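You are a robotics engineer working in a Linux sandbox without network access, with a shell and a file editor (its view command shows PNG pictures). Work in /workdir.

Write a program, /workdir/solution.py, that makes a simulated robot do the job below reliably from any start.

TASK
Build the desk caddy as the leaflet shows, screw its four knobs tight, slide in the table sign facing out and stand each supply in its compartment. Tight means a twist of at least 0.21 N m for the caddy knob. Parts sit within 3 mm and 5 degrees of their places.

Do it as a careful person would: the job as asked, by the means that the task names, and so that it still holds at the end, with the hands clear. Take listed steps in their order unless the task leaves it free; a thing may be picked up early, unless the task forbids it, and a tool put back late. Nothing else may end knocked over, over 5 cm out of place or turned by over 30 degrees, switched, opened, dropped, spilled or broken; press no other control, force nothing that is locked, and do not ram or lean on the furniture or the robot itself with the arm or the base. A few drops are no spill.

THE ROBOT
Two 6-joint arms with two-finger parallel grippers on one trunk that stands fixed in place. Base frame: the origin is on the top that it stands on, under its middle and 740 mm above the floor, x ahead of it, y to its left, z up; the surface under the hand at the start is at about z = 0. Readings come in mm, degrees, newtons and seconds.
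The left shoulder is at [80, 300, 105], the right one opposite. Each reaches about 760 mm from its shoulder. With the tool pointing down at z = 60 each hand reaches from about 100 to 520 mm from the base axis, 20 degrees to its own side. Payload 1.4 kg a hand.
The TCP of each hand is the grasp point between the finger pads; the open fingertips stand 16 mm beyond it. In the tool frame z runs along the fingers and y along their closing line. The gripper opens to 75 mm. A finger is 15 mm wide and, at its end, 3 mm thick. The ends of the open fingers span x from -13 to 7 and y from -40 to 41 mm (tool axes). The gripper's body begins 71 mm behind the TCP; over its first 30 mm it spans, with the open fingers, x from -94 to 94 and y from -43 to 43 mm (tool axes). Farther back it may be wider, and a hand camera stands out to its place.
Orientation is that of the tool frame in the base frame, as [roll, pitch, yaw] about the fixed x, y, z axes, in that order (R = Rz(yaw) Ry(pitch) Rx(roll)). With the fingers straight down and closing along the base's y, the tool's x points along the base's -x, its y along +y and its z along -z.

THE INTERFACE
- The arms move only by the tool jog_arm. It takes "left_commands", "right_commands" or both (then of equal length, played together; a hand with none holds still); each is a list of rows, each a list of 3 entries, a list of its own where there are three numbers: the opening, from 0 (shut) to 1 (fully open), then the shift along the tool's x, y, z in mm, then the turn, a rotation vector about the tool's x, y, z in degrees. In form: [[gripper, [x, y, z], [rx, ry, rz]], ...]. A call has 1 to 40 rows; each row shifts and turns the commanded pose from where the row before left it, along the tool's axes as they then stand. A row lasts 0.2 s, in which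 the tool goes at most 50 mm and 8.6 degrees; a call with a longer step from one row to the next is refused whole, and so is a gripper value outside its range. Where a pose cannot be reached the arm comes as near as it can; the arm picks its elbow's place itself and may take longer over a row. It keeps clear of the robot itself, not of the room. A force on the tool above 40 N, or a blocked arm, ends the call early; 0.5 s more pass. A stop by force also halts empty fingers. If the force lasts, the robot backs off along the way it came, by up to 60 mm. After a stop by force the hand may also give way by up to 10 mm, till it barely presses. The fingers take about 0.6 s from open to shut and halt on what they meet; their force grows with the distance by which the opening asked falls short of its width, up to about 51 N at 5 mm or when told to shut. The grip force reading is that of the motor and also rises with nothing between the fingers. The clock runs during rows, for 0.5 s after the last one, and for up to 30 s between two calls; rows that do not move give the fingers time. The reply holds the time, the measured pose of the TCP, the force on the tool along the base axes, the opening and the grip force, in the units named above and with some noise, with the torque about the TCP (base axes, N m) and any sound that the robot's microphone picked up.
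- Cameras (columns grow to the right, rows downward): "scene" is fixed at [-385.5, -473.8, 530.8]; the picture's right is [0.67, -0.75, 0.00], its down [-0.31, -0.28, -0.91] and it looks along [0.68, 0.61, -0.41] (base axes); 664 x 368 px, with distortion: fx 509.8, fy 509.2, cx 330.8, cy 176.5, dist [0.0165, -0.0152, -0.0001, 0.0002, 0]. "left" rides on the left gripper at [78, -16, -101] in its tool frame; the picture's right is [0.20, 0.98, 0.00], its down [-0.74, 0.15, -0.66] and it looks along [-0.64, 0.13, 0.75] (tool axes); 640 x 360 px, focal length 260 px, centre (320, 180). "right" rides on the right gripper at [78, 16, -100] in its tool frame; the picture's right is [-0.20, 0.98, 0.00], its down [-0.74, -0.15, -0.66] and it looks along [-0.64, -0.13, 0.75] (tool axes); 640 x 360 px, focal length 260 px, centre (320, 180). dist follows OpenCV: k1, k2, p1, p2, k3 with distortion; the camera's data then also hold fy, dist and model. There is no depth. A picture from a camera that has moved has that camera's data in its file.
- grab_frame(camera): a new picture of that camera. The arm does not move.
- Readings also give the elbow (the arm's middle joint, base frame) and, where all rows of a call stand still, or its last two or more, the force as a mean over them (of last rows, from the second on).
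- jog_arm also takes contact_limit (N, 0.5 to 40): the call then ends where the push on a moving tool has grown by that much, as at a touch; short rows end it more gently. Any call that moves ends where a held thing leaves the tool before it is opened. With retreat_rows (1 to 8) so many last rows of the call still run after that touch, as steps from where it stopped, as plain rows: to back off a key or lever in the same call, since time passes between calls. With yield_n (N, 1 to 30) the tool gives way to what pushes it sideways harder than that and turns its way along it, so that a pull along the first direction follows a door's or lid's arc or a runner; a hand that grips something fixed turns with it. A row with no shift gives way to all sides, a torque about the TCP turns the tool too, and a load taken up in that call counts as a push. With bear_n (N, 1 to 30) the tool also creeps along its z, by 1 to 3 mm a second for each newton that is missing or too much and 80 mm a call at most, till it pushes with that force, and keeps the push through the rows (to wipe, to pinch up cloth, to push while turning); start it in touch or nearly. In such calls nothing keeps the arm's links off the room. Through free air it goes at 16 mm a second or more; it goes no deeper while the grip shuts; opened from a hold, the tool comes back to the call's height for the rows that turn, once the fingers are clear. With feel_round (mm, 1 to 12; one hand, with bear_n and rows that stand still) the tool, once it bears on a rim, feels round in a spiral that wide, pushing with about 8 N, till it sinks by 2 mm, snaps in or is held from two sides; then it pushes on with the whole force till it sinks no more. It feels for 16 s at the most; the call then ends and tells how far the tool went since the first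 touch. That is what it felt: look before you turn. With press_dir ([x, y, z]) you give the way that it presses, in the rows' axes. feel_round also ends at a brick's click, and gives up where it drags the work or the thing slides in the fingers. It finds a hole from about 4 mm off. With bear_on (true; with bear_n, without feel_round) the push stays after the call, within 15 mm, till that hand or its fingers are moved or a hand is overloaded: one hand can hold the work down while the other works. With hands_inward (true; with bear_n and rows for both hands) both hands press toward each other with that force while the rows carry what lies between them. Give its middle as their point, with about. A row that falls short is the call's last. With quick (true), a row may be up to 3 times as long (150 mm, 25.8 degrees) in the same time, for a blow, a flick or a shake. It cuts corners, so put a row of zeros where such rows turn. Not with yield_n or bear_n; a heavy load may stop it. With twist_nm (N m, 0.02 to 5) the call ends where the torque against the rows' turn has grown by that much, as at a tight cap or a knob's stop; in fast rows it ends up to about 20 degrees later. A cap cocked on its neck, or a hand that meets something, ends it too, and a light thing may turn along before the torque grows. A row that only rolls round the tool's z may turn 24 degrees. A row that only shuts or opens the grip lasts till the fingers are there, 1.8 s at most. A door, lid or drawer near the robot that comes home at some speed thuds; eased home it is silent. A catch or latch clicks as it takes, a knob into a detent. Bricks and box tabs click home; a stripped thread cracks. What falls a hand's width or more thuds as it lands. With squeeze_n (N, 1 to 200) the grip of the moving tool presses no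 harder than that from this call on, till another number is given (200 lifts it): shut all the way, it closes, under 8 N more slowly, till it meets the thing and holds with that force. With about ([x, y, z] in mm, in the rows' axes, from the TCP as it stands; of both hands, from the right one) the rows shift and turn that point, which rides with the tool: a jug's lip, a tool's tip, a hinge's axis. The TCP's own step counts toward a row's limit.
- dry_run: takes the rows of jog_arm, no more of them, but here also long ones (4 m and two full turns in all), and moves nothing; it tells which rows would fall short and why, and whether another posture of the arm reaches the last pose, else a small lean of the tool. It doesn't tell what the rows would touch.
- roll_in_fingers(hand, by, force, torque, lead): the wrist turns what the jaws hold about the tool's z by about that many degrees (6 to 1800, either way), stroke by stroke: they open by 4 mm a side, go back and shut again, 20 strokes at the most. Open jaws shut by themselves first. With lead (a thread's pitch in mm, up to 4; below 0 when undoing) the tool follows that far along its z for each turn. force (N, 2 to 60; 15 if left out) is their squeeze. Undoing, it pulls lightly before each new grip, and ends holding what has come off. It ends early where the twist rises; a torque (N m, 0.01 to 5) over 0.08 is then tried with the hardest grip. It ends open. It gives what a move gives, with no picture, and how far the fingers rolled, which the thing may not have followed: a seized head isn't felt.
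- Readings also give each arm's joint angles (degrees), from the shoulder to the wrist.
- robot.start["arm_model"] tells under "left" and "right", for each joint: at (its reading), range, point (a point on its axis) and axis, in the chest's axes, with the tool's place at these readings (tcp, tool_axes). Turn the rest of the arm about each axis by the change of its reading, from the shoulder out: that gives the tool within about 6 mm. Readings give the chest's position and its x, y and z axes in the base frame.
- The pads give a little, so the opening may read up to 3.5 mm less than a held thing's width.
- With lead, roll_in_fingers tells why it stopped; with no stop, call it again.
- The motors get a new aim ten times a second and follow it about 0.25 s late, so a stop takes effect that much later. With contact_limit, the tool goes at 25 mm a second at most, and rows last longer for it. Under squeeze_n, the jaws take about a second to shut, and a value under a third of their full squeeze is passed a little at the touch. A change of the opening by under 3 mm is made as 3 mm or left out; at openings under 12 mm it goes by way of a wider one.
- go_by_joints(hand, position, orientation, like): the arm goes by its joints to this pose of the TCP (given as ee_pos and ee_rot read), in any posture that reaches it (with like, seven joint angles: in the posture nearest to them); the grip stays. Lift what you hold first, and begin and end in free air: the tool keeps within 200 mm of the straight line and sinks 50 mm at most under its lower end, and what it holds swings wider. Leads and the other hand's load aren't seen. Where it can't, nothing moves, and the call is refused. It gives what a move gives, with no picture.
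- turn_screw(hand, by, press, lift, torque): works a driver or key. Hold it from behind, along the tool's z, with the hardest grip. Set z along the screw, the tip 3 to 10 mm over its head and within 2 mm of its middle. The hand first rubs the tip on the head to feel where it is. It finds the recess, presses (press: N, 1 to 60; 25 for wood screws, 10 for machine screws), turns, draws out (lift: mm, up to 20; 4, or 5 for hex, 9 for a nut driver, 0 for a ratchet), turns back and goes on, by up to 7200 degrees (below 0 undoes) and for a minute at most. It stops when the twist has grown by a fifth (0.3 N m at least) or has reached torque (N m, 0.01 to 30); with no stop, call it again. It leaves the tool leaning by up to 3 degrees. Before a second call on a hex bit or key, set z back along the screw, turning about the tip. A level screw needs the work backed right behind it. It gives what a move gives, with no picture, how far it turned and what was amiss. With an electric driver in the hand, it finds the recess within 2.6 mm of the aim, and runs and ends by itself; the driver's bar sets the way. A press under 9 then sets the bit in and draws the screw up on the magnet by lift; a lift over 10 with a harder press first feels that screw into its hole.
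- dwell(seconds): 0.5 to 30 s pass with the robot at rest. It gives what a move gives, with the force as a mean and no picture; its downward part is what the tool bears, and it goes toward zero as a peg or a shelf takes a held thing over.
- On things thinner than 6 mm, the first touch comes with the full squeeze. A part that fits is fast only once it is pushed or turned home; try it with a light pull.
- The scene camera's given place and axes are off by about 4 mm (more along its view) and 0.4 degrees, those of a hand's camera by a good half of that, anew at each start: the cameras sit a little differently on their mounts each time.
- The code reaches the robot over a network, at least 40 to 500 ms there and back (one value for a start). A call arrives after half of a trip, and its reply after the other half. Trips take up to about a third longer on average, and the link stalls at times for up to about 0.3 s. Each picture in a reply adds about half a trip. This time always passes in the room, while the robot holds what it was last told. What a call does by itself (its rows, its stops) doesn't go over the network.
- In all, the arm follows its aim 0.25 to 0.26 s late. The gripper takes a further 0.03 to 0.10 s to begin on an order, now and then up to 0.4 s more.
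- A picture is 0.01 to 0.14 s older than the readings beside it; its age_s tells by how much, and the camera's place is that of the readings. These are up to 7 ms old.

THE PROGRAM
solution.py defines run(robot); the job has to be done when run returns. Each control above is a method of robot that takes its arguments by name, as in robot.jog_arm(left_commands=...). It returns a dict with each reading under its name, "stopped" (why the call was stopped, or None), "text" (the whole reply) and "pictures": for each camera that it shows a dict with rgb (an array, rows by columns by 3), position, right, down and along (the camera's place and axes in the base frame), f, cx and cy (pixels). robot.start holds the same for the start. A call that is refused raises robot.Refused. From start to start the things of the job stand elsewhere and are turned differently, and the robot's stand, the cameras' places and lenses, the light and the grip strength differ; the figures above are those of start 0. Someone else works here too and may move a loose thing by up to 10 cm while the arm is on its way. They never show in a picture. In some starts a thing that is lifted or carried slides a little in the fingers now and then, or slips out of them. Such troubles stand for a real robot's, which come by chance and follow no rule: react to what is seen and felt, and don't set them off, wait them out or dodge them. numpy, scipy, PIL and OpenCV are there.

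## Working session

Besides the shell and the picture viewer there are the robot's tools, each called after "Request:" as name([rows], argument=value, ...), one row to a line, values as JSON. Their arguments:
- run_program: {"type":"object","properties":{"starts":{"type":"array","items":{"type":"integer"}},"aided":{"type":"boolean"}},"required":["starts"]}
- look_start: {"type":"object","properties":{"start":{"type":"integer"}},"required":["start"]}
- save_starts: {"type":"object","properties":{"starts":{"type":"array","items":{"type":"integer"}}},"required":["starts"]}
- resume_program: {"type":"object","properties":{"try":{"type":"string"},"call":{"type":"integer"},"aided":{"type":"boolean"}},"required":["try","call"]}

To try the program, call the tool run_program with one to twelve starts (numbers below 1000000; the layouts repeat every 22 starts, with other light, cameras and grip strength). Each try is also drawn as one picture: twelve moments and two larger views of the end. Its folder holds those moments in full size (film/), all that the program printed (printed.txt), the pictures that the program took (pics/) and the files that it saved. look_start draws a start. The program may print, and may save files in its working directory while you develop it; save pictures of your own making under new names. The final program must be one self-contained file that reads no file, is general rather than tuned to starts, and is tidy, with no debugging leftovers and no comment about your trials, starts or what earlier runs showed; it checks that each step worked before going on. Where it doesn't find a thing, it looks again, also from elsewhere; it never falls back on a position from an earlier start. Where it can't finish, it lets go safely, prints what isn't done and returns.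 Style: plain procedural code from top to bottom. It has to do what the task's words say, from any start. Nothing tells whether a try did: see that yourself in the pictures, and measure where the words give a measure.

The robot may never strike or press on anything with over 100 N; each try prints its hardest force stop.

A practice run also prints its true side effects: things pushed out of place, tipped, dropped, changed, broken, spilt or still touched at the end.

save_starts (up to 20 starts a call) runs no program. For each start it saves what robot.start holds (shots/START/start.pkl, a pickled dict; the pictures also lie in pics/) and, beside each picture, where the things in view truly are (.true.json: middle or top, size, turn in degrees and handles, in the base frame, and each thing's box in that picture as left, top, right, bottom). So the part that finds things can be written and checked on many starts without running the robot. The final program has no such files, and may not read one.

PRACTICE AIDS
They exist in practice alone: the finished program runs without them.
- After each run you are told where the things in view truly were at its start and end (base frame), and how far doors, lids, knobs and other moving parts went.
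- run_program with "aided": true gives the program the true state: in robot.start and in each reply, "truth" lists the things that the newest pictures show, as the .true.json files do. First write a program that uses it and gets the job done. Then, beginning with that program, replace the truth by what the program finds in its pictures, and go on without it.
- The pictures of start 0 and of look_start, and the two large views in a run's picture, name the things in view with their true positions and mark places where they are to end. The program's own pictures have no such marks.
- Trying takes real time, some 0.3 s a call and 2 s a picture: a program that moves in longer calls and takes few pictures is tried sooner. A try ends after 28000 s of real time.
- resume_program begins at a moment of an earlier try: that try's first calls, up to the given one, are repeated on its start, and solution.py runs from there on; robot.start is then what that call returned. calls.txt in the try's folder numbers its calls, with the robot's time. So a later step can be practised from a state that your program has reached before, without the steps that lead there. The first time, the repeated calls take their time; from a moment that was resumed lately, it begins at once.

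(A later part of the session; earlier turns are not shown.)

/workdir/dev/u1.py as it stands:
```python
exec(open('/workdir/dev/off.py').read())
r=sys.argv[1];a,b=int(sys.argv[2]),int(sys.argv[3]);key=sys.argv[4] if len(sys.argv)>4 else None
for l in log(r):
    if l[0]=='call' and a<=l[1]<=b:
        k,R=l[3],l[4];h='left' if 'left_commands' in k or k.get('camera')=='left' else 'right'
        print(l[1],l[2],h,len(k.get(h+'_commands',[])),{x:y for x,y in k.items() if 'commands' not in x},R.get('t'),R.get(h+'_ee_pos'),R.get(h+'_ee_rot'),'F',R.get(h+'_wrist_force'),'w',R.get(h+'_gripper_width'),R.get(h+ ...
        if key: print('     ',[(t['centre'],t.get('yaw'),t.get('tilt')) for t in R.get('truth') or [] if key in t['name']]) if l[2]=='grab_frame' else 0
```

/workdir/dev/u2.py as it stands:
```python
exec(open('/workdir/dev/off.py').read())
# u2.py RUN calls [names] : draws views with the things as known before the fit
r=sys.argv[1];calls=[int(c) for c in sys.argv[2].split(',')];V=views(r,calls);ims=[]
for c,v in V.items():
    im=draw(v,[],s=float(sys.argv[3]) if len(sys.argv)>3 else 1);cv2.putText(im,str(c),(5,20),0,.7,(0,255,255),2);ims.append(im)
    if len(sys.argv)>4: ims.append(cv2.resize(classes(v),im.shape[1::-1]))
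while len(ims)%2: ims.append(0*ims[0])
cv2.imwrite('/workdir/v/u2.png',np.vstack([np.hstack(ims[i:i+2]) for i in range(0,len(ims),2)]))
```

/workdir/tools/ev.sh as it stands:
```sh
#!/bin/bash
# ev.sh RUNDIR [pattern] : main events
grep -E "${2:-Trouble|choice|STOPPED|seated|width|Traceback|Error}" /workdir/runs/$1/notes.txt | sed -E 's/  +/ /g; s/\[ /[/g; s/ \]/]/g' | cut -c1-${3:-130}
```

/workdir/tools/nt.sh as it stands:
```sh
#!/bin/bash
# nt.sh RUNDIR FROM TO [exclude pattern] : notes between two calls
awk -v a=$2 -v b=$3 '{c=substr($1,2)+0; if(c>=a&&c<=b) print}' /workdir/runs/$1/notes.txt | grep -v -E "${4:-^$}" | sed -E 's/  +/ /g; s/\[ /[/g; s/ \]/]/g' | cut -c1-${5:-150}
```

Request:
run_program(starts=[13,1,0,15,3,10], aided=true)

```text
start 13: the program ran to its end; ended at 800 s after 450 calls; force stops 0; side effects: none; picture: runs/028_start13/film.png
truly, at the start (base frame, mm): caddy base middle [198.0, 9.0, 40.0], turned 56.0 degrees; corner post middle [307.0, 304.0, 33.0], turned -117.0 degrees; corner post middle [399.0, 233.0, 33.0], turned 57.0 degrees; corner post middle [359.0, 320.0, 33.0], turned 8.0 degrees; red caddy wall middle [203.0, 205.0, 36.0], turned -90.0 degrees; yellow caddy wall middle [294.0, 205.0, 36.0], turned -90.0 degrees; green caddy wall middle [338.0, 205.0, 36.0], turned -90.0 degrees; blue caddy wall middle [250.0, 205.0, 36.0], turned -90.0 degrees; lower divider middle [255.0, -155.0, 35.0], turned -90.0 degrees; upper divider middle [295.0, -155.0, 35.0], turned -90.0 degrees; table sign middle [190.0, -155.0, 30.0], turned -90.0 degrees; crayon tube middle [359.0, -74.0, 51.0], turned -110.0 degrees; glue bottle middle [510.0, -202.0, 65.0], turned -159.0 degrees; pencil tube middle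 [100.0, -169.0, 56.0], turned -171.0 degrees; caddy knob middle [329.0, 71.0, 7.0], turned -94.0 degrees; caddy knob middle [124.0, 151.0, 7.0], turned 5.0 degrees
truly, at the end (base frame, mm): caddy base middle [199.0, 15.0, 40.0], turned 44.0 degrees; corner post middle [199.0, 91.0, 40.0], turned -136.0 degrees; corner post middle [198.0, -61.0, 40.0], turned 43.0 degrees; corner post middle [275.0, 14.0, 40.0], turned 135.0 degrees; corner post middle [122.0, 16.0, 40.0], turned -46.0 degrees; red caddy wall middle [203.0, 205.0, 36.0], turned -90.0 degrees; yellow caddy wall middle [236.0, 51.0, 41.0], turned 135.0 degrees; green caddy wall middle [162.0, 52.0, 41.0], turned -135.0 degrees; blue caddy wall middle [162.0, -21.0, 41.0], turned -45.0 degrees; lower divider middle [255.0, -155.0, 35.0], turned -90.0 degrees; upper divider middle [295.0, -155.0, 35.0], turned -90.0 degrees; table sign middle [190.0, -155.0, 30.0], turned -90.0 degrees; crayon tube middle [359.0, -74.0, 51.0], turned -110.0 degrees; glue stick middle [170.0, -357.0, 55.0], turned -155.0 degrees; glue bottle middle [510.0, -202.0, 65.0], turned -159.0 degrees; pencil tube middle [100.0, -169.0, 56.0], turned -171.0 degrees
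[359] Trouble: the fingers missed the red wall
[370] Trouble: the fingers missed the red wall
[381] Trouble: the fingers missed the red wall
[392] Trouble: the fingers missed the red wall
[403] Trouble: the fingers missed the red wall
[414] Trouble: the fingers missed the red wall
[425] Trouble: the fingers missed the red wall
[436] Trouble: the fingers missed the red wall
[447] Trouble: the fingers missed the red wall
[450] Not done: glue bottle, crayon tube, glue stick, pencil tube, red wall, upper divider, lower divider, table sign, knob, knob, knob, knob

start 1: the program ran to its end; ended at 1496 s after 890 calls; force stops 0; side effects: caddy wall red is still touched; picture: runs/028_start1/film.png
truly, at the start (base frame, mm): caddy base middle [253.0, -191.0, 40.0], turned -105.0 degrees; corner post middle [141.0, 173.0, 33.0], turned 91.0 degrees; corner post middle [245.0, 131.0, 33.0], turned 111.0 degrees; corner post middle [347.0, -75.0, 33.0], turned 108.0 degrees; red caddy wall middle [203.0, 5.0, 36.0], turned -90.0 degrees; yellow caddy wall middle [294.0, 5.0, 36.0], turned -90.0 degrees; green caddy wall middle [338.0, 5.0, 36.0], turned -90.0 degrees; blue caddy wall middle [250.0, 5.0, 36.0], turned -90.0 degrees; lower divider middle [255.0, -355.0, 35.0], turned -90.0 degrees; upper divider middle [295.0, -355.0, 35.0], turned -90.0 degrees; table sign middle [190.0, -355.0, 30.0], turned -90.0 degrees; crayon tube middle [168.0, -454.0, 51.0], turned 129.0 degrees; glue stick middle [374.0, -379.0, 55.0], turned -103.0 degrees; glue bottle middle [100.0, -418.0, 65.0], turned -37.0 degrees; pencil tube middle [456.0, -368.0, 56.0], turned 81.0 degrees; caddy knob middle [320.0, 104.0, 7.0], turned 9.0 degrees
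truly, at the end (base frame, mm): caddy base middle [249.0, -217.0, 40.0], turned -90.0 degrees; corner post middle [196.0, -163.0, 40.0], turned -90.0 degrees; corner post middle [195.0, -271.0, 40.0], turned 0.0 degrees; corner post middle [304.0, -163.0, 40.0], turned 180.0 degrees; corner post middle [303.0, -271.0, 40.0], turned 90.0 degrees; red caddy wall middle [277.0, -349.0, 314.0], turned 169.0 degrees; yellow caddy wall middle [294.0, 5.0, 36.0], turned -90.0 degrees; green caddy wall middle [338.0, 5.0, 36.0], turned -90.0 degrees; blue caddy wall middle [250.0, -165.0, 41.0], turned -180.0 degrees; lower divider middle [255.0, -355.0, 35.0], turned -90.0 degrees; upper divider middle [295.0, -355.0, 35.0], turned -90.0 degrees; table sign middle [190.0, -355.0, 30.0], turned -90.0 degrees; crayon tube middle [168.0, -454.0, 51.0], turned 129.0 degrees; glue stick middle [374.0, -379.0, 55.0], turned -103.0 degrees; glue bottle middle [100.0, -418.0, 65.0], turned -37.0 degrees; pencil tube middle [456.0, -368.0, 56.0], turned 81.0 degrees
[301] Trouble: the fingers missed the red wall
[390] Trouble: the red wall does not go in
[442] Trouble: the red wall does not settle over its seat
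[481] Trouble: the red wall does not settle over its seat
[566] Trouble: the red wall does not go in
[589] Trouble: the red wall does not settle over its seat
[694] Trouble: the red wall does not go in
[789] Trouble: the red wall does not go in
[886] Trouble: the red wall does not go in
[890] Not done: glue bottle, crayon tube, glue stick, pencil tube, red wall, yellow wall, green wall, upper divider, lower divider, table sign, knob, knob, knob, knob

start 0: the program ran to its end; ended at 1848 s after 982 calls; force stops 4, the hardest at 52 N; side effects: none; picture: runs/028_start0/film.png
truly, at the start (base frame, mm): caddy base middle [263.0, 215.0, 40.0], turned 87.0 degrees; corner post middle [325.0, 504.0, 33.0], turned 103.0 degrees; yellow caddy wall middle [294.0, 405.0, 36.0], turned -90.0 degrees; green caddy wall middle [338.0, 405.0, 36.0], turned -90.0 degrees; blue caddy wall middle [250.0, 405.0, 36.0], turned -90.0 degrees; lower divider middle [255.0, 45.0, 35.0], turned -90.0 degrees; upper divider middle [295.0, 45.0, 35.0], turned -90.0 degrees; table sign middle [190.0, 45.0, 30.0], turned -90.0 degrees; crayon tube middle [364.0, 60.0, 51.0], turned 76.0 degrees; glue stick middle [125.0, -156.0, 55.0], turned -11.0 degrees; glue bottle middle [73.0, 125.0, 65.0], turned -99.0 degrees; pencil tube middle [219.0, -61.0, 56.0], turned 62.0 degrees; caddy knob middle [404.0, 351.0, 7.0], turned 82.0 degrees; caddy knob middle [400.0, 182.0, 7.0], turned 50.0 degrees; caddy knob middle [140.0, -47.0, 7.0], turned 47.0 degrees; caddy knob middle [373.0, -66.0, 7.0], turned 137.0 degrees
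truly, at the end (base frame, mm): caddy base middle [106.0, 89.0, 51.0], turned 139.0 degrees; corner post middle [110.0, 14.0, 60.0], turned 49.0 degrees; corner post middle [181.0, 95.0, 60.0], turned 139.0 degrees; corner post middle [30.0, 84.0, 42.0], turned -41.0 degrees; red caddy wall middle [141.0, 131.0, 52.0], turned 139.0 degrees; green caddy wall middle [71.0, 51.0, 52.0], turned -41.0 degrees; blue caddy wall middle [144.0, 56.0, 61.0], turned 49.0 degrees; lower divider middle [105.0, 90.0, 51.0], turned -41.0 degrees; upper divider middle [105.0, 90.0, 51.0], turned 49.0 degrees; table sign middle [191.0, 45.0, 30.0], turned -90.0 degrees; glue stick middle [125.0, -156.0, 55.0], turned -11.0 degrees; glue bottle middle [-74.0, 93.0, 19.0], turned -106.0 degrees; pencil tube middle [219.0, -62.0, 56.0], turned 62.0 degrees; caddy knob middle [404.0, 351.0, 7.0], turned 82.0 degrees; caddy knob middle [400.0, 182.0, 7.0], turned 50.0 degrees; caddy knob middle [104.0, 19.0, 105.0], turned 21.0 degrees
[353] Trouble: the fingers missed the red wall
[364] Trouble: the fingers missed the red wall
[375] Trouble: the fingers missed the red wall
[384] Trouble: the fingers missed the red wall
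[427] Trouble: the fingers missed the red wall
[451] Trouble: the fingers missed the red wall
[621] Trouble: a pose is out of reach
[634] Trouble: the knob is not where it was
[661] Trouble: the arm was stopped on its way
[728] Trouble: the knob is nowhere to be seen
[795] Trouble: the knob is nowhere to be seen
[862] Trouble: the knob is nowhere to be seen
[880] Trouble: the knob is not where it was
[928] Trouble: the knob is nowhere to be seen
[978] Trouble: the knob is nowhere to be seen
[982] Not done: glue bottle, crayon tube, glue stick, pencil tube, table sign, knob, knob, knob, knob

start 15: the program ran to its end; ended at 1106 s after 643 calls; force stops 0; side effects: caddy wall red is still touched; picture: runs/028_start15/film.png
truly, at the start (base frame, mm): caddy base middle [157.0, -7.0, 40.0], turned -7.0 degrees; corner post middle [285.0, 308.0, 33.0], turned -43.0 degrees; corner post middle [300.0, 445.0, 33.0], turned -153.0 degrees; corner post middle [400.0, 248.0, 33.0], turned 87.0 degrees; corner post middle [278.0, 98.0, 33.0], turned 52.0 degrees; red caddy wall middle [203.0, 205.0, 36.0], turned -90.0 degrees; yellow caddy wall middle [294.0, 205.0, 36.0], turned -90.0 degrees; green caddy wall middle [338.0, 205.0, 36.0], turned -90.0 degrees; blue caddy wall middle [250.0, 205.0, 36.0], turned -90.0 degrees; lower divider middle [255.0, -155.0, 35.0], turned -90.0 degrees; upper divider middle [295.0, -155.0, 35.0], turned -90.0 degrees; crayon tube middle [37.0, -101.0, 51.0], turned -103.0 degrees; glue stick middle [306.0, 25.0, 55.0], turned -12.0 degrees; glue bottle middle [454.0, -261.0, 65.0], turned -1.0 degrees; pencil tube middle [522.0, -264.0, 56.0], turned 172.0 degrees; caddy knob middle [373.0, 298.0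, 7.0], turned -172.0 degrees
truly, at the end (base frame, mm): caddy base middle [197.0, 0.0, 40.0], turned -69.0 degrees; corner post middle [267.0, -31.0, 40.0], turned 111.0 degrees; corner post middle [127.0, 31.0, 40.0], turned -69.0 degrees; corner post middle [229.0, 70.0, 40.0], turned -159.0 degrees; corner post middle [166.0, -70.0, 40.0], turned 20.0 degrees; red caddy wall middle [281.0, 352.0, 311.0], turned 16.0 degrees; yellow caddy wall middle [216.0, -48.0, 41.0], turned 21.0 degrees; green caddy wall middle [246.0, 19.0, 41.0], turned 111.0 degrees; blue caddy wall middle [179.0, 49.0, 41.0], turned -159.0 degrees; lower divider middle [255.0, -155.0, 35.0], turned -90.0 degrees; upper divider middle [295.0, -155.0, 35.0], turned -90.0 degrees; table sign middle [190.0, -155.0, 30.0], turned -90.0 degrees; crayon tube middle [37.0, -101.0, 51.0], turned -103.0 degrees; glue stick middle [306.0, 25.0, 55.0], turned -12.0 degrees; glue bottle middle [454.0, -261.0, 65.0], turned -1.0 degrees; pencil tube middle [522.0, -264.0, 56.0], turned 172.0 degrees
[359] Trouble: the fingers missed the red wall
[370] Trouble: the fingers missed the red wall
[383] Trouble: the fingers missed the red wall
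[398] Trouble: the fingers missed the red wall
[434] Trouble: the fingers missed the red wall
[451] Trouble: the fingers missed the red wall
[463] Trouble: the fingers missed the red wall
[558] Trouble: the red wall does not go in
[640] Trouble: the red wall does not go in
[643] Not done: glue bottle, crayon tube, glue stick, pencil tube, red wall, upper divider, lower divider, table sign, knob, knob, knob, knob

start 3: the program ran to its end; ended at 832 s after 478 calls; force stops 0; side effects: none; picture: runs/028_start3/film.png
truly, at the start (base frame, mm): caddy base middle [230.0, 215.0, 40.0], turned 142.0 degrees; corner post middle [396.0, 527.0, 33.0], turned -14.0 degrees; red caddy wall middle [203.0, 405.0, 36.0], turned -90.0 degrees; yellow caddy wall middle [294.0, 405.0, 36.0], turned -90.0 degrees; green caddy wall middle [338.0, 405.0, 36.0], turned -90.0 degrees; blue caddy wall middle [250.0, 405.0, 36.0], turned -90.0 degrees; lower divider middle [255.0, 45.0, 35.0], turned -90.0 degrees; upper divider middle [295.0, 45.0, 35.0], turned -90.0 degrees; table sign middle [190.0, 45.0, 30.0], turned -90.0 degrees; crayon tube middle [80.0, 63.0, 51.0], turned 169.0 degrees; glue stick middle [576.0, -25.0, 55.0], turned 123.0 degrees; glue bottle middle [-1.0, 152.0, 65.0], turned -177.0 degrees; pencil tube middle [391.0, -231.0, 56.0], turned -7.0 degrees; caddy knob middle [364.0, 20.0, 7.0], turned -174.0 degrees; caddy knob middle [386.0, 383.0, 7.0], turned 162.0 degrees; caddy knob middle [368.0, 314.0, 7.0], turned 0.0 degrees
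truly, at the end (base frame, mm): caddy base middle [235.0, 223.0, 40.0], turned 154.0 degrees; corner post middle [163.0, 197.0, 40.0], turned -26.0 degrees; corner post middle [209.0, 295.0, 40.0], turned -116.0 degrees; red caddy wall middle [203.0, 405.0, 36.0], turned -90.0 degrees; yellow caddy wall middle [188.0, 245.0, 41.0], turned -116.0 degrees; green caddy wall middle [212.0, 176.0, 41.0], turned -26.0 degrees; upper divider middle [295.0, 45.0, 35.0], turned -90.0 degrees; table sign middle [190.0, 45.0, 30.0], turned -90.0 degrees; crayon tube middle [80.0, 63.0, 51.0], turned 169.0 degrees; glue stick middle [576.0, -25.0, 55.0], turned 123.0 degrees; glue bottle middle [-1.0, 152.0, 65.0], turned -177.0 degrees; pencil tube middle [391.0, -231.0, 56.0], turned -7.0 degrees; caddy knob middle [364.0, 20.0, 7.0], turned -174.0 degrees; caddy knob middle [386.0, 383.0, 7.0], turned 162.0 degrees; caddy knob middle [284.0, -100.0, 7.0], turned -75.0 degrees; green marker middle [293.0, -355.0, 20.0], turned -90.0 degrees
[372] Trouble: the fingers missed the red wall
[383] Trouble: the fingers missed the red wall
[394] Trouble: the fingers missed the red wall
[405] Trouble: the fingers missed the red wall
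[416] Trouble: the fingers missed the red wall
[427] Trouble: the fingers missed the red wall
[453] Trouble: the fingers missed the red wall
[464] Trouble: the fingers missed the red wall
[475] Trouble: the fingers missed the red wall
[478] Not done: glue bottle, crayon tube, glue stick, pencil tube, red wall, upper divider, lower divider, table sign, knob, knob, knob, knob

start 10: the program ran to its end; ended at 999 s after 504 calls; force stops 0; side effects: none; picture: runs/028_start10/film.png
truly, at the start (base frame, mm): caddy base middle [166.0, -82.0, 40.0], turned 144.0 degrees; corner post middle [379.0, -26.0, 33.0], turned -163.0 degrees; corner post middle [329.0, 264.0, 33.0], turned 173.0 degrees; corner post middle [99.0, 65.0, 33.0], turned -140.0 degrees; corner post middle [222.0, 236.0, 33.0], turned 40.0 degrees; red caddy wall middle [203.0, 105.0, 36.0], turned -90.0 degrees; yellow caddy wall middle [294.0, 105.0, 36.0], turned -90.0 degrees; green caddy wall middle [338.0, 105.0, 36.0], turned -90.0 degrees; blue caddy wall middle [250.0, 105.0, 36.0], turned -90.0 degrees; lower divider middle [255.0, -255.0, 35.0], turned -90.0 degrees; upper divider middle [295.0, -255.0, 35.0], turned -90.0 degrees; table sign middle [190.0, -255.0, 30.0], turned -90.0 degrees; crayon tube middle [292.0, -374.0, 51.0], turned 62.0 degrees; glue stick middle [404.0, -188.0, 55.0], turned 132.0 degrees; glue bottle middle [515.0, -407.0, 65.0], turned 150.0 degrees; pencil tube middle [417.0, -341.0, 56.0], turned -163.0 degrees
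truly, at the end (base frame, mm): caddy base middle [172.0, -76.0, 40.0], turned -34.0 degrees; corner post middle [97.0, -91.0, 40.0], turned -34.0 degrees; corner post middle [247.0, -61.0, 40.0], turned 146.0 degrees; corner post middle [187.0, -151.0, 40.0], turned 55.0 degrees; corner post middle [157.0, -1.0, 40.0], turned -123.0 degrees; red caddy wall middle [203.0, 104.0, 36.0], turned -90.0 degrees; yellow caddy wall middle [294.0, 105.0, 36.0], turned -90.0 degrees; green caddy wall middle [201.0, -33.0, 41.0], turned 146.0 degrees; blue caddy wall middle [128.0, -48.0, 41.0], turned -123.0 degrees; lower divider middle [255.0, -255.0, 35.0], turned -90.0 degrees; upper divider middle [295.0, -255.0, 35.0], turned -90.0 degrees; table sign middle [190.0, -255.0, 30.0], turned -90.0 degrees; crayon tube middle [292.0, -374.0, 51.0], turned 62.0 degrees; glue stick middle [404.0, -188.0, 55.0], turned 132.0 degrees; glue bottle middle [515.0, -407.0, 65.0], turned 150.0 degrees; pencil tube middle [417.0, -341.0, 56.0], turned -163.0 degrees
[383] Trouble: the fingers missed the red wall
[394] Trouble: the fingers missed the red wall
[405] Trouble: the fingers missed the red wall
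[416] Trouble: the fingers missed the red wall
[437] Trouble: the fingers missed the red wall
[460] Trouble: the fingers missed the red wall
[469] Trouble: the fingers missed the red wall
[478] Trouble: the fingers missed the red wall
[501] Trouble: the fingers missed the red wall
[504] Not done: glue bottle, crayon tube, glue stick, pencil tube, red wall, yellow wall, upper divider, lower divider, table sign, knob, knob, knob, knob
```

```bash
cd /workdir; for s in 13 1 0 15 3 10; do echo == $s; tools/ev.sh 028_start$s "choice.*red|width .* 8.8|real time" | awk '/choice/{c=$9" "$10} /width/{printf "%s tilt %s w %s; ", $1,c,$4} /real/{print}'; done; tools/nt.sh 028_start0 478 665 "locate|in hand|signs|lower [0-9-]|line up|reach miss|corners|CHECK" 170 | head -70
```

```text
== 13
[242 tilt  w 8.4; [275 tilt  w 8.0; [309 tilt  w 8.4; [358 tilt 0.0 [0. w 12.2; [369 tilt 0.0 [0. w 12.2; [380 tilt 0.0 [0. w 11.8; [391 tilt 0.0 [0. w 11.8; [402 tilt 0.0 [0. w 12.2; [413 tilt 0.0 [0. w 12.2; [424 tilt 0.0 [0. w 12.2; [435 tilt 0.0 [0. w 12.2; [446 tilt 0.0 [0. w 12.2; [450 800s] real time 822.05
== 1
[258 tilt  w 8.2; [300 tilt 10.0 [0. w 11.8; [313 tilt 10.0 [0. w 8.2; [890 1495s] real time 1884.54
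== 0
[287 tilt  w 8.2; [320 tilt  w 8.2; [352 tilt 0.0 [0. w 12.0; [363 tilt 0.0 [0. w 12.0; [374 tilt 0.0 [0. w 12.0; [383 tilt 0.0 [0. w 12.0; [394 tilt 0.0 [0. w 8.2; [426 tilt 0.0 [0. w 11.6; [450 tilt 0.0 [0. w 12.0; [461 tilt 10.0 [0. w 8.2; [982 1848s] real time 1706.52
== 15
[253 tilt  w 8.2; [283 tilt  w 8.2; [318 tilt  w 8.2; [358 tilt 20.0 [0. w 12.2; [369 tilt 20.0 [0. w 12.4; [382 tilt 20.0 [0. w 11.9; [397 tilt 0.0 [0. w 11.8; [433 tilt 20.0 [0. w 12.4; [450 tilt 30.0 [0. w 12.6; [462 tilt 10.0 [0. w 11.8; [480 tilt 10.0 [0. w 8.2; [643 1106s] real time 1201.2
== 3
[277 tilt  w 8.3; [311 tilt  w 8.3; [341 tilt  w 8.3; [371 tilt 0.0 [0. w 11.7; [382 tilt 0.0 [0. w 11.7; [393 tilt 0.0 [0. w 11.7; [404 tilt 0.0 [0. w 12.2; [415 tilt 0.0 [0. w 11.4; [426 tilt 0.0 [0. w 11.7; [437 tilt 0.0 [0. w 3.9; [452 tilt 0.0 [0. w 12.0; [463 tilt 10.0 [0. w 11.7; [474 tilt 0.0 [0. w 11.7; [478 832s] real time 791.96
== 10
[290 tilt  w 8.0; [325 tilt  w 8.0; [382 tilt 20.0 [0. w 12.5; [393 tilt 20.0 [0. w 11.5; [404 tilt 20.0 [0. w 12.0; [415 tilt 20.0 [0. w 12.2; [436 tilt 30.0 [0. w 13.2; [459 tilt 10.0 [0. w 11.8; [468 tilt 10.0 [0. w 12.2; [477 tilt 10.0 [0. w 11.8; [500 tilt 20.0 [0. w 12.5; [504 999s] real time 1025.49
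[503 893s] jiggle [-2.01 -1.3 28.89 -0.73 0.67 0.26]
[505 897s] jiggle [-2.26 -1.57 19.4 -0.73 0.76 0.15]
[507 901s] jiggle [-2.19 -1.47 12.23 -0.92 0.75 0.11]
[509 905s] jiggle [-2.19 -1.84 -0.09 -0.82 0.75 -0.02]
[513 909s] seated red wall 0.91 0.9 [-2.51 -0.5 -2.12 0.11 0.8 0.07]
[513 909s] direct lower divider 1.51
[513 909s] choice build left lower divider 1.51 0.0 [0. 0.] 180.0
[521 919s] at grasp [-5.03 2.01 -7.56 -0.38 -1.75 -0.06]
[522 921s] width 3.2 4
[537 944s] jiggle [0.92 0.43 29.06 0.34 -0.92 -0.26]
[539 948s] jiggle [0.65 0.54 19.65 0.24 -0.83 -0.26]
[541 952s] jiggle [1.06 0.75 10.79 0.55 -0.92 -0.24]
[543 956s] jiggle [0.94 0.71 -1.32 0.54 -0.92 -0.34]
[547 960s] seated lower divider 0.97 0.66 [0.61 0.17 -1.1 -0.08 -0.19 -0.28]
[547 960s] direct upper divider 0.62
[547 960s] choice build left upper divider 0.62 10.0 [0. 0.] -90.0
[555 970s] at grasp [-1.54 0.35 -0.37 -0.07 0.36 0.1]
[556 972s] width 3.2 4
[578 1008s] jiggle [-0.05 0.41 46.54 -0.2 -0.6 0.09]
[581 1013s] jiggle [0.24 0.15 27.36 -0.19 -0.9 0.19]
[588 1022s] seated upper divider 1.0 0.56 [0.17 0.35 -0.13 -0.03 -0.19 0.32]
[588 1022s] direct knob 0.76
[588 1022s] choice build left knob 0.76 0.0 [-54. 54.] 15.0
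[596 1035s] at grasp [4.77 -0.97 -6.64 0.29 0.4 0.22]
[597 1038s] width 26.8 27.6
[608 1057s] turn -119.0 [0.03, 0.11, 0.09] [-10.0, -0.5, 19.3] 26.8 [-1.3 -2.96 1.12]
[612 1064s] regrip miss 119.0 [2.76 -3.64 1.14 1.64 -0.05 7.39]
[614 1066s] regrip miss 119.0 [2.48 -3.76 3.54 1.49 -0.53 -0.16]
[616 1068s] regrip miss 119.0 [-0.95 0.28 3.11 -0.18 -0.14 -0.25]
[618 1071s] regrip miss 119.0 [0.67 0.41 0.69 -0.35 0.31 -0.19]
[619 1073s] width 26.2 27.6
[621 1084s] turn -203.0 [0.32, 0.19, 0.16] [-3.6, -3.8, 16.9] 26.4 [-0.3 -3.79 -5.73]
[621 1084s] Trouble: a pose is out of reach
[622 1085s] direct knob inf
[622 1085s] choice relay left knob 2.84 8.55 [113.08 30.73] 169.81
[625 1099s] STOPPED jog_arm stopped in row 2 (left hand): the force on the tool passed its limit at 51 N (the readings are from after the stop); the commanded pose is now
[627 1101s] STOPPED jog_arm stopped in row 5 (left hand): the force on the tool passed its limit at 51 N (the readings are from after the stop); the commanded pose is now
[629 1103s] STOPPED jog_arm stopped in row 5 (left hand): the force on the tool passed its limit at 52 N (the readings are from after the stop); the commanded pose is now
[630 1106s] STOPPED jog_arm stopped in row 13 (left hand): the force on the tool passed its limit at 43 N (the readings are from after the stop); the commanded pose is no
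[634 1110s] Trouble: the knob is not where it was
[648 1136s] likely knob 0.63 [-94. 176.] 0.0
[648 1136s] likely knob 0.6 [-40. 134.] 0.0
[648 1136s] likely knob 0.59 [32. -154.] 0.0
[648 1136s] likely knob 0.54 [110. 164.] 0.0
[648 1136s] likely knob 0.52 [98. -406.] 0.0
[648 1136s] likely knob 0.44 [170. 38.] 0.0
[648 1136s] likely knob 0.43 [-34. -112.] 0.0
[648 1136s] likely knob 0.42 [-10. 98.] 0.0
[648 1136s] likely knob 0.4 [368. -478.] 0.0
[648 1136s] confirm knob [-94. 176.] []
[648 1136s] confirm knob [-40. 134.] [0]
[648 1136s] confirm knob [41.18 -149.49] [0. 0.47]
[648 1136s] confirm knob [113.91 163.01] [0.41 0.4 0.]
[648 1136s] confirm knob [98. -406.] []
[648 1136s] confirm knob [168.04 40.26] [0. 0. 0. 0. 0.18 0.]
[648 1136s] confirm knob [-31.99 -93.06] [0.38 0.]
[648 1136s] confirm knob [-12.12 78.38] [0.29 0. 0.15]
[648 1136s] confirm knob [368. -478.] []
[661 1174s] Trouble: the arm was stopped on its way
```

View /workdir/runs/028_start0/film.png

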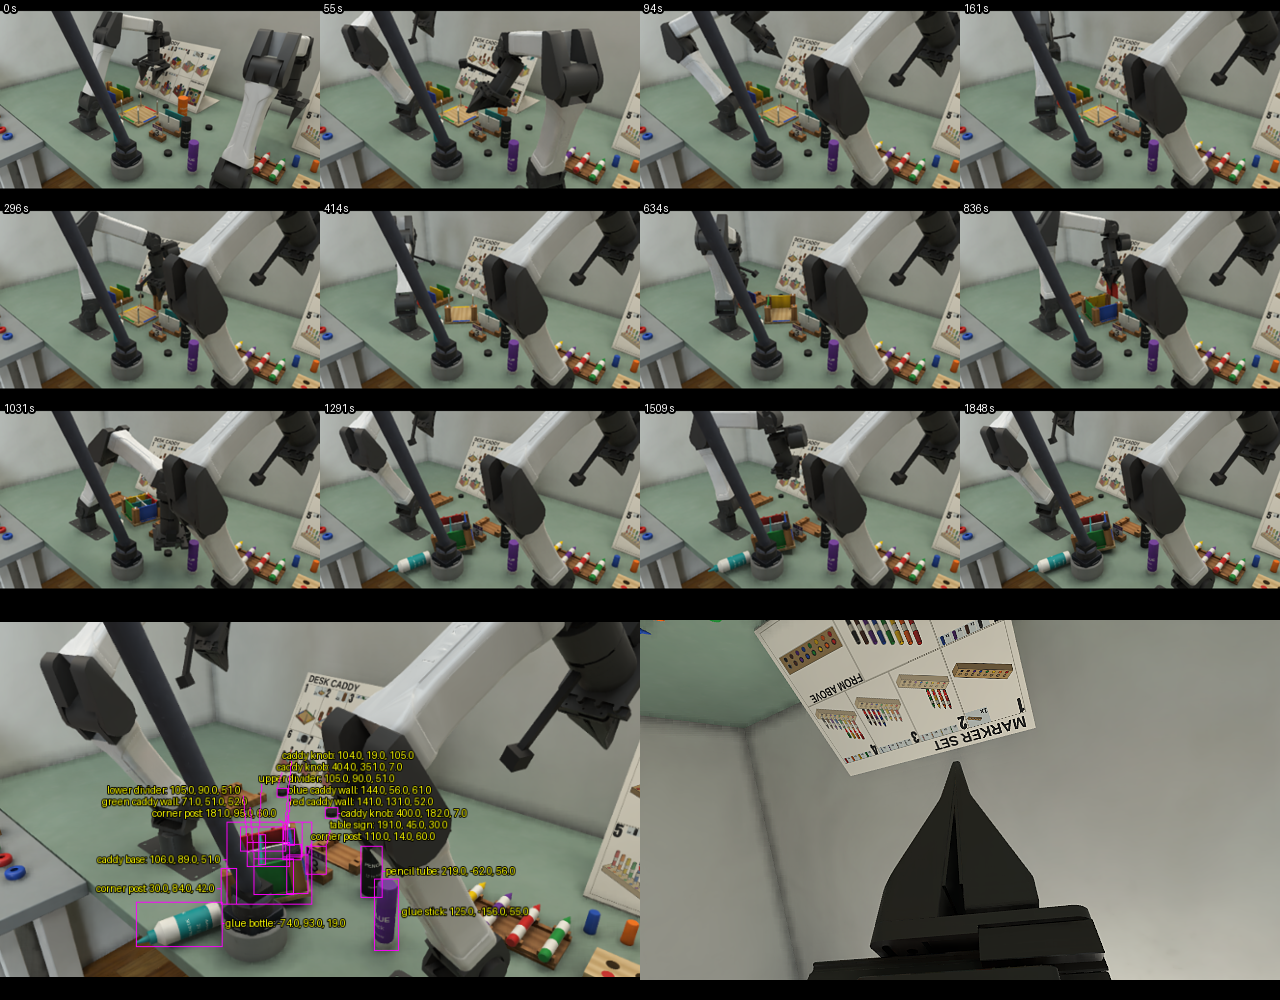

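```bash
cd /workdir && for s in 13 1 0 15 3 10; do tools/ev.sh 028_start$s "choice|at grasp|width" 200| awk -v s=$s '/choice/{red=($0~/red wall/);c=$9} /at grasp/{g=$0} /width/{if(red)print s,"tilt",c,g,"w",$4}'; done | cut -c1-110; tools/nt.sh 028_start0 513 522 "signs"; python3 dev/u1.py 028_start0 517 523 lower | cut -c1-170
```

```text
13 tilt 0.0 [357 633s] at grasp [1.1 -0.54 0.26 -0.1 -0.61 0.19] w 12.2
13 tilt 0.0 [368 648s] at grasp [1.07 0.72 -0.02 0.07 0.29 -0.41] w 12.2
13 tilt 0.0 [379 664s] at grasp [1.25 0.5 0.09 0.41 0.01 -0.02] w 11.8
13 tilt 0.0 [390 680s] at grasp [1.25 0.31 -0.7 0.07 0.04 0.03] w 11.8
13 tilt 0.0 [401 700s] at grasp [0.07 -0.67 1.16 0.14 0.04 -0.11] w 12.2
13 tilt 0.0 [412 717s] at grasp [0.46 0.48 0.22 0.03 0.62 -0.3] w 12.2
13 tilt 0.0 [423 746s] at grasp [0.36 -0.49 -0.17 0.36 -0.15 -0.06] w 12.2
13 tilt 0.0 [434 763s] at grasp [1.23 -0.08 -0.14 0.04 -0.23 -0.29] w 12.2
13 tilt 0.0 [445 788s] at grasp [0.75 1.11 -0.97 0.11 0.02 0.01] w 12.2
1 tilt 10.0 [299 541s] at grasp [1.35 0.32 1.78 -0.85 0.35 0.25] w 11.8
1 tilt 10.0 [312 559s] at grasp [-1.09 0.59 -2.23 0.18 -0.79 -0.12] w 8.2
0 tilt 0.0 [351 622s] at grasp [-2.78 0.43 0.19 -0.06 -0.48 0.04] w 12.0
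0 tilt 0.0 [362 636s] at grasp [-1.55 0.58 0.41 -0.15 -0.22 0.31] w 12.0
0 tilt 0.0 [373 654s] at grasp [0.63 -0.05 0.35 0.43 -0.03 -0.17] w 12.0
0 tilt 0.0 [382 680s] at grasp [-2.07 0.51 -0.67 0.37 -0.51 0.37] w 12.0
0 tilt 0.0 [425 754s] at grasp [1.16 -0.84 -0.1 0.47 -0.12 -0.09] w 11.6
0 tilt 0.0 [449 799s] at grasp [0.33 0.34 -1.05 0.13 -0.05 -0.36] w 12.0
0 tilt 10.0 [460 817s] at grasp [1.05 -0.38 0.67 0.25 -0.35 -0.06] w 8.2
15 tilt 20.0 [357 624s] at grasp [-3.73 0.29 -0.67 -0.23 -0.46 -0.15] w 12.2
15 tilt 20.0 [368 638s] at grasp [-4.78 -0.36 -5.73 -0.3 -1.13 -0.17] w 12.4
15 tilt 20.0 [381 658s] at grasp [-1.94 -0.7 -3.22 0.04 -0.71 -0.27] w 11.9
15 tilt 0.0 [396 694s] at grasp [0.92 0.79 0.26 0.15 0.11 0.01] w 11.8
15 tilt 20.0 [432 766s] at grasp [-1.13 0.78 -2.26 -0.27 -0.12 0.99] w 12.4
15 tilt 30.0 [449 787s] at grasp [-1.56 0.57 0.74 0.12 -0.77 -0.63] w 12.6
15 tilt 10.0 [461 808s] at grasp [-0.08 -0.08 0.27 0.32 0.24 -0.53] w 11.8
15 tilt 10.0 [479 843s] at grasp [0.46 -0.25 -0.43 -0.1 -0.05 0.1] w 8.2
3 tilt 0.0 [370 656s] at grasp [2.12 -0.32 0.09 0.01 0.13 -0.1] w 11.7
3 tilt 0.0 [381 670s] at grasp [1.28 -0.05 1.29 0.38 0.4 0.04] w 11.7
3 tilt 0.0 [392 685s] at grasp [0.49 -0.08 -0.48 0. 0.24 -0.32] w 11.7
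3 tilt 0.0 [403 704s] at grasp [0.74 -0.19 -0.46 0.4 -0.08 -0.14] w 12.2
3 tilt 0.0 [414 723s] at grasp [1.59 -0.21 0.03 0.11 0.13 -0.28] w 11.4
3 tilt 0.0 [425 740s] at grasp [0.78 0.2 -0.27 0.18 0.04 -0.09] w 11.7
3 tilt 0.0 [451 790s] at grasp [0.15 -0.27 -0.47 0.13 0.49 -0.22] w 12.0
3 tilt 10.0 [462 805s] at grasp [0.31 -0.63 0.31 0.27 -0.25 -0.07] w 11.7
3 tilt 0.0 [473 822s] at grasp [1.31 -0.5 -0.46 -0.08 0.12 -0.34] w 11.7
10 tilt 20.0 [381 706s] at grasp [-2.17 0.36 2.23 0.71 -0.09 0.63] w 12.5
10 tilt 20.0 [392 720s] at grasp [-0.47 -0.12 0.81 0.26 -0.31 -0.12] w 11.5
10 tilt 20.0 [403 734s] at grasp [-1.57 -1.17 1.97 -0.01 -0.29 -0.03] w 12.0
10 tilt 20.0 [414 749s] at grasp [-0.43 -0.27 2.33 -0.78 -0.64 0.07] w 12.2
10 tilt 30.0 [435 826s] at grasp [0.02 0.5 1.81 -0.58 0.22 0.01] w 13.2
10 tilt 10.0 [458 895s] at grasp [-3.52 1.68 1.25 -0.2 -0.2 -0.3] w 11.8
10 tilt 10.0 [467 908s] at grasp [-0.13 0.08 -0.1 -0.15 -0.37 1.15] w 12.2
10 tilt 10.0 [476 927s] at grasp [0.89 0.85 -2.91 -0.03 -0.34 1.2] w 11.8
10 tilt 20.0 [499 988s] at grasp [-0.72 -0.21 1.97 0.2 -0.06 0.04] w 12.5
[513 909s] locate caddy 0.72 0.82 [0.88 -0.11 0.4 -0.1 -0.21 0.17]
[513 909s] seated red wall 0.91 0.9 [-2.51 -0.5 -2.12 0.11 0.8 0.07]
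[513 909s] CHECKPOINT before lower divider
[513 909s] direct lower divider 1.51
[513 909s] choice build left lower divider 1.51 0.0 [0. 0.] 180.0
[515 912s] locate lower divider 0.97 0.94 [2.99 0.21 3.06 -0.52 -0.73 -0.35]
[515 912s] reach miss [-4.56 -7.6 -40.01 -0.89 -0.24 0.05]
[517 914s] locate lower divider 0.97 0.85 [-0.4 -0.63 -0.66 -0.08 0.02 -0.16]
[517 914s] reach miss [-3.57 -3.64 -2.15 -0.56 0.06 0.39]
[519 917s] locate lower divider 0.93 0.83 [0.51 -0.06 -0.43 -0.2 -0.22 0.03]
[519 917s] reach miss [0.54 0.69 0.77 -0.09 -0.11 -0.05]
[521 919s] locate lower divider 0.91 0.78 [-0.2 0.41 -0.26 0.07 0.05 -0.04]
[521 919s] at grasp [-5.03 2.01 -7.56 -0.38 -1.75 -0.06]
[522 921s] width 3.2 4
517 grab_frame left 0 {'camera': 'left'} None None None F None w None None None []
      [([255.0, 45.0, 35.0], -90.0, 0)]
518 jog_arm left 9 {} 917.2 [255.2, 53.7, 70.7] [-177.0, 0.5, 92.0] F [1.2, 0.0, 1.7] w 24.0 0.1 None []
519 grab_frame left 0 {'camera': 'left'} None None None F None w None None None []
      [([255.0, 45.0, 35.0], -90.0, 0)]
520 jog_arm left 4 {} 919.0 [256.6, 48.1, 56.7] [-177.3, 2.1, 92.0] F [2.9, -2.0, 7.6] w 24.0 0.1 None []
521 grab_frame left 0 {'camera': 'left'} None None None F None w None None None []
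      [([255.0, 45.0, 35.0], -90.0, 0)]
522 jog_arm left 6 {'squeeze_n': 200} 921.3 [254.7, 48.8, 55.8] [-177.2, 1.6, 91.9] F [1.9, -1.5, 6.3] w 3.2 51.3 None []
523 jog_arm left 5 {} 923.0 [254.4, 50.6, 66.8] [-176.9, 0.8, 91.8] F [-0.2, 1.6, -2.0] w 3.2 50.9 None []
```

```bash
cd /workdir && grep -n -i "red" dev/x[4-8].py src_bak1/*.py | cut -c1-220 | head -20; grep -h -E "width|grasp|closed" runs/02[0-4]*/printed.txt runs/01[7-9]*/printed.txt | cut -c1-140 | head -30; python3 dev/u1.py 028_start13 356 358 | cut -c1-170;  python3 dev/u1.py 028_start0 459 461 | cut -c1-170; python3 dev/u2.py 028_start0 521,460,463,449 1
```

```text
dev/x6.py:5:    t,s=do(job,hand,'red',plate_grasps(50,centre=True,y=2.3),[WALL_SEATS['red']],62.6);done(job,hand,t,s,'red')
dev/x7.py:2:    job=restore(robot);relink(job);hand='left';t=job['held'][hand];t['model']=WALL[RED];s=WALL_SEATS['red'];c=job['caddy'];rng=np.random.default_rng(1);entry=62.6
dev/x7.py:31:        note('RESULT',kind,'IN' if z.mean()<-5 else 'no',truth('red'));carry_on(job,hand,[0,0,25])
src_bak1/b_models.py:3:TABLE, WOOD, BROWN, RED, YELLOW, GREEN, BLUE, TEAL, WHITE, ORANGE, PURPLE, BLACK, OTHER = range(13)
src_bak1/b_models.py:47:def mirrored(boxes):
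src_bak1/b_models.py:83:    + [(-36, 36, -68.2, -58, FLOOR, FLOOR + 0.1, RED), (58, 68.2, -36, 36, FLOOR, FLOOR + 0.1, YELLOW),
src_bak1/b_models.py:90:WALL = {colour: make_model([(-47.5, 47.5, -2.5, 2.5, 0, 62, colour)] + mirrored([(2.5, 6.3, 2.5, 6.3, 0, 62, colour)]))
src_bak1/b_models.py:92:WALL[RED] = make_model([(-47.5, 47.5, -2.5, 2.5, 0, 62, RED), (-27.8, 27.8, -9, -2.5, 8, 11, RED)] + mirrored(
src_bak1/b_models.py:93:    [(2.5, 6.3, 2.5, 6.3, 0, 62, RED), (24.8, 27.8, -9, -2.5, 11, 62, RED), (20.5, 24.8, -9, -6.7, 11, 62, RED)]))
src_bak1/b_models.py:94:LOWER = make_model([(-51, 51, -2, 2, 0, 30, WHITE)] + mirrored([(2.5, 51, -2, 2, 30, 60, WHITE)]))
src_bak1/b_models.py:95:UPPER = make_model([(-51, 51, -2, 2, 30, 60, TEAL)] + mirrored([(2.5, 51, -2, 2, 0, 30, TEAL)]))
src_bak1/bb_kinds.py:12:def grasps_across(height, xs=(0,), y=0, centred=False):
src_bak1/bb_kinds.py:13:    """Grasps by the faces of a plate; a centred one has the fingers' broad part in the middle, not their pads."""
src_bak1/bb_kinds.py:14:    return [upright(x, y, 0, yaw) @ grasp_at([(0.35 * tilt - 9) * centred, 0, height], 0, tilt)
src_bak1/bb_kinds.py:53:WALLS = [wall_kind("red", RED, 0, grasps_across(50, y=2.3, centred=True))] + [
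src_bak1/bb_kinds.py:58:UPPERS = [kind("upper divider", UPPER, plate_marks(), grasps_across(48, (-25, 25), centred=True), 4,
src_bak1/c_vision.py:7:    """Red and blue against green, and the brightness, on a logarithmic scale."""
src_bak1/c_vision.py:22:    like[RED] = ramp(a, 0.45, 0.65) * ramp(b + 0.6 * a, -0.1, 0.15)
src_bak1/d_motion.py:67:    return (np.minimum.reduce([leaflet, job["back wall"] - x, left - y, y - right]) - radii).min(-1)
src_bak1/f_survey.py:29:                       for k, colour in enumerate((RED, YELLOW, GREEN, BLUE))]
[285 439s] at grasp [ 0.65  1.13 -2.05 -0.01  0.17 -0.36]
[286 443s] width 26.8
    r=swing(now,lo,twist_nm=.3);note('stroke',k,from_seat(job,hand,s),r[hand+'_moment'],r[hand+'_wrist_force'],r[hand+'_gripper_width'],[x f
left_gripper_width: 0.0
right_gripper_width: 0.0
[296 456s] at grasp [ 1.18 -1.6   0.56  0.38 -0.84 -0.06]
[297 458s] width 8.0
    t,s=do(job,hand,'red',plate_grasps(50,centre=True,y=2.3),[WALL_SEATS['red']],62.6);done(job,hand,t,s,'red')
[216 334s] at grasp [-0.14 -2.32 -0.18  0.72  0.37 -0.11]
[217 336s] width 8.2
[255 392s] at grasp [-0.25 -0.24 -0.69  0.    0.05  0.22]
[256 394s] width 8.2
[294 452s] at grasp [-1.12 -0.96 -0.8   0.92  0.61 -0.03]
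[295 455s] width 11.8
    t,s=do(job,hand,n,plate_grasps(46,centre=n=='red'),[WALL_SEATS[n]],62.6);done(job,hand,t,s,n)
[294 453s] at grasp [-1.58 -0.86 -1.36  1.27  0.52 -0.17]
[295 455s] width 8.2
[352 531s] at grasp [ 2.05  3.24  0.64 -0.52 -0.49  0.14]
[353 534s] width 3.4
[399 592s] at grasp [2.68 1.89 0.95 0.13 0.04 0.07]
[400 594s] width 3.2
[444 657s] at grasp [  2.49  -2.79 -10.26  -0.08  -0.36 -20.93]
[445 660s] width 26.4
356 jog_arm left 4 {} 633.2 [199.2, 207.4, 54.4] [177.9, 3.8, 96.0] F [0.3, 0.2, 2.3] w 29.3 0.2 None []
357 grab_frame left 0 {'camera': 'left'} None None None F None w None None None []
358 jog_arm left 6 {'squeeze_n': 200} 635.7 [200.2, 207.3, 54.2] [177.9, 3.6, 93.8] F [0.7, 1.0, 3.8] w 12.2 53.1 None []
459 jog_arm left 4 {} 817.1 [208.9, 397.7, 52.5] [-177.9, 9.1, -87.8] F [1.8, -0.4, 2.4] w 28.8 0.1 None []
460 grab_frame left 0 {'camera': 'left'} None None None F None w None None None []
461 jog_arm left 6 {'squeeze_n': 200} 819.5 [209.1, 397.5, 52.3] [-178.0, 9.0, -87.2] F [-1.1, -0.9, 1.6] w 8.2 51.0 None []
```

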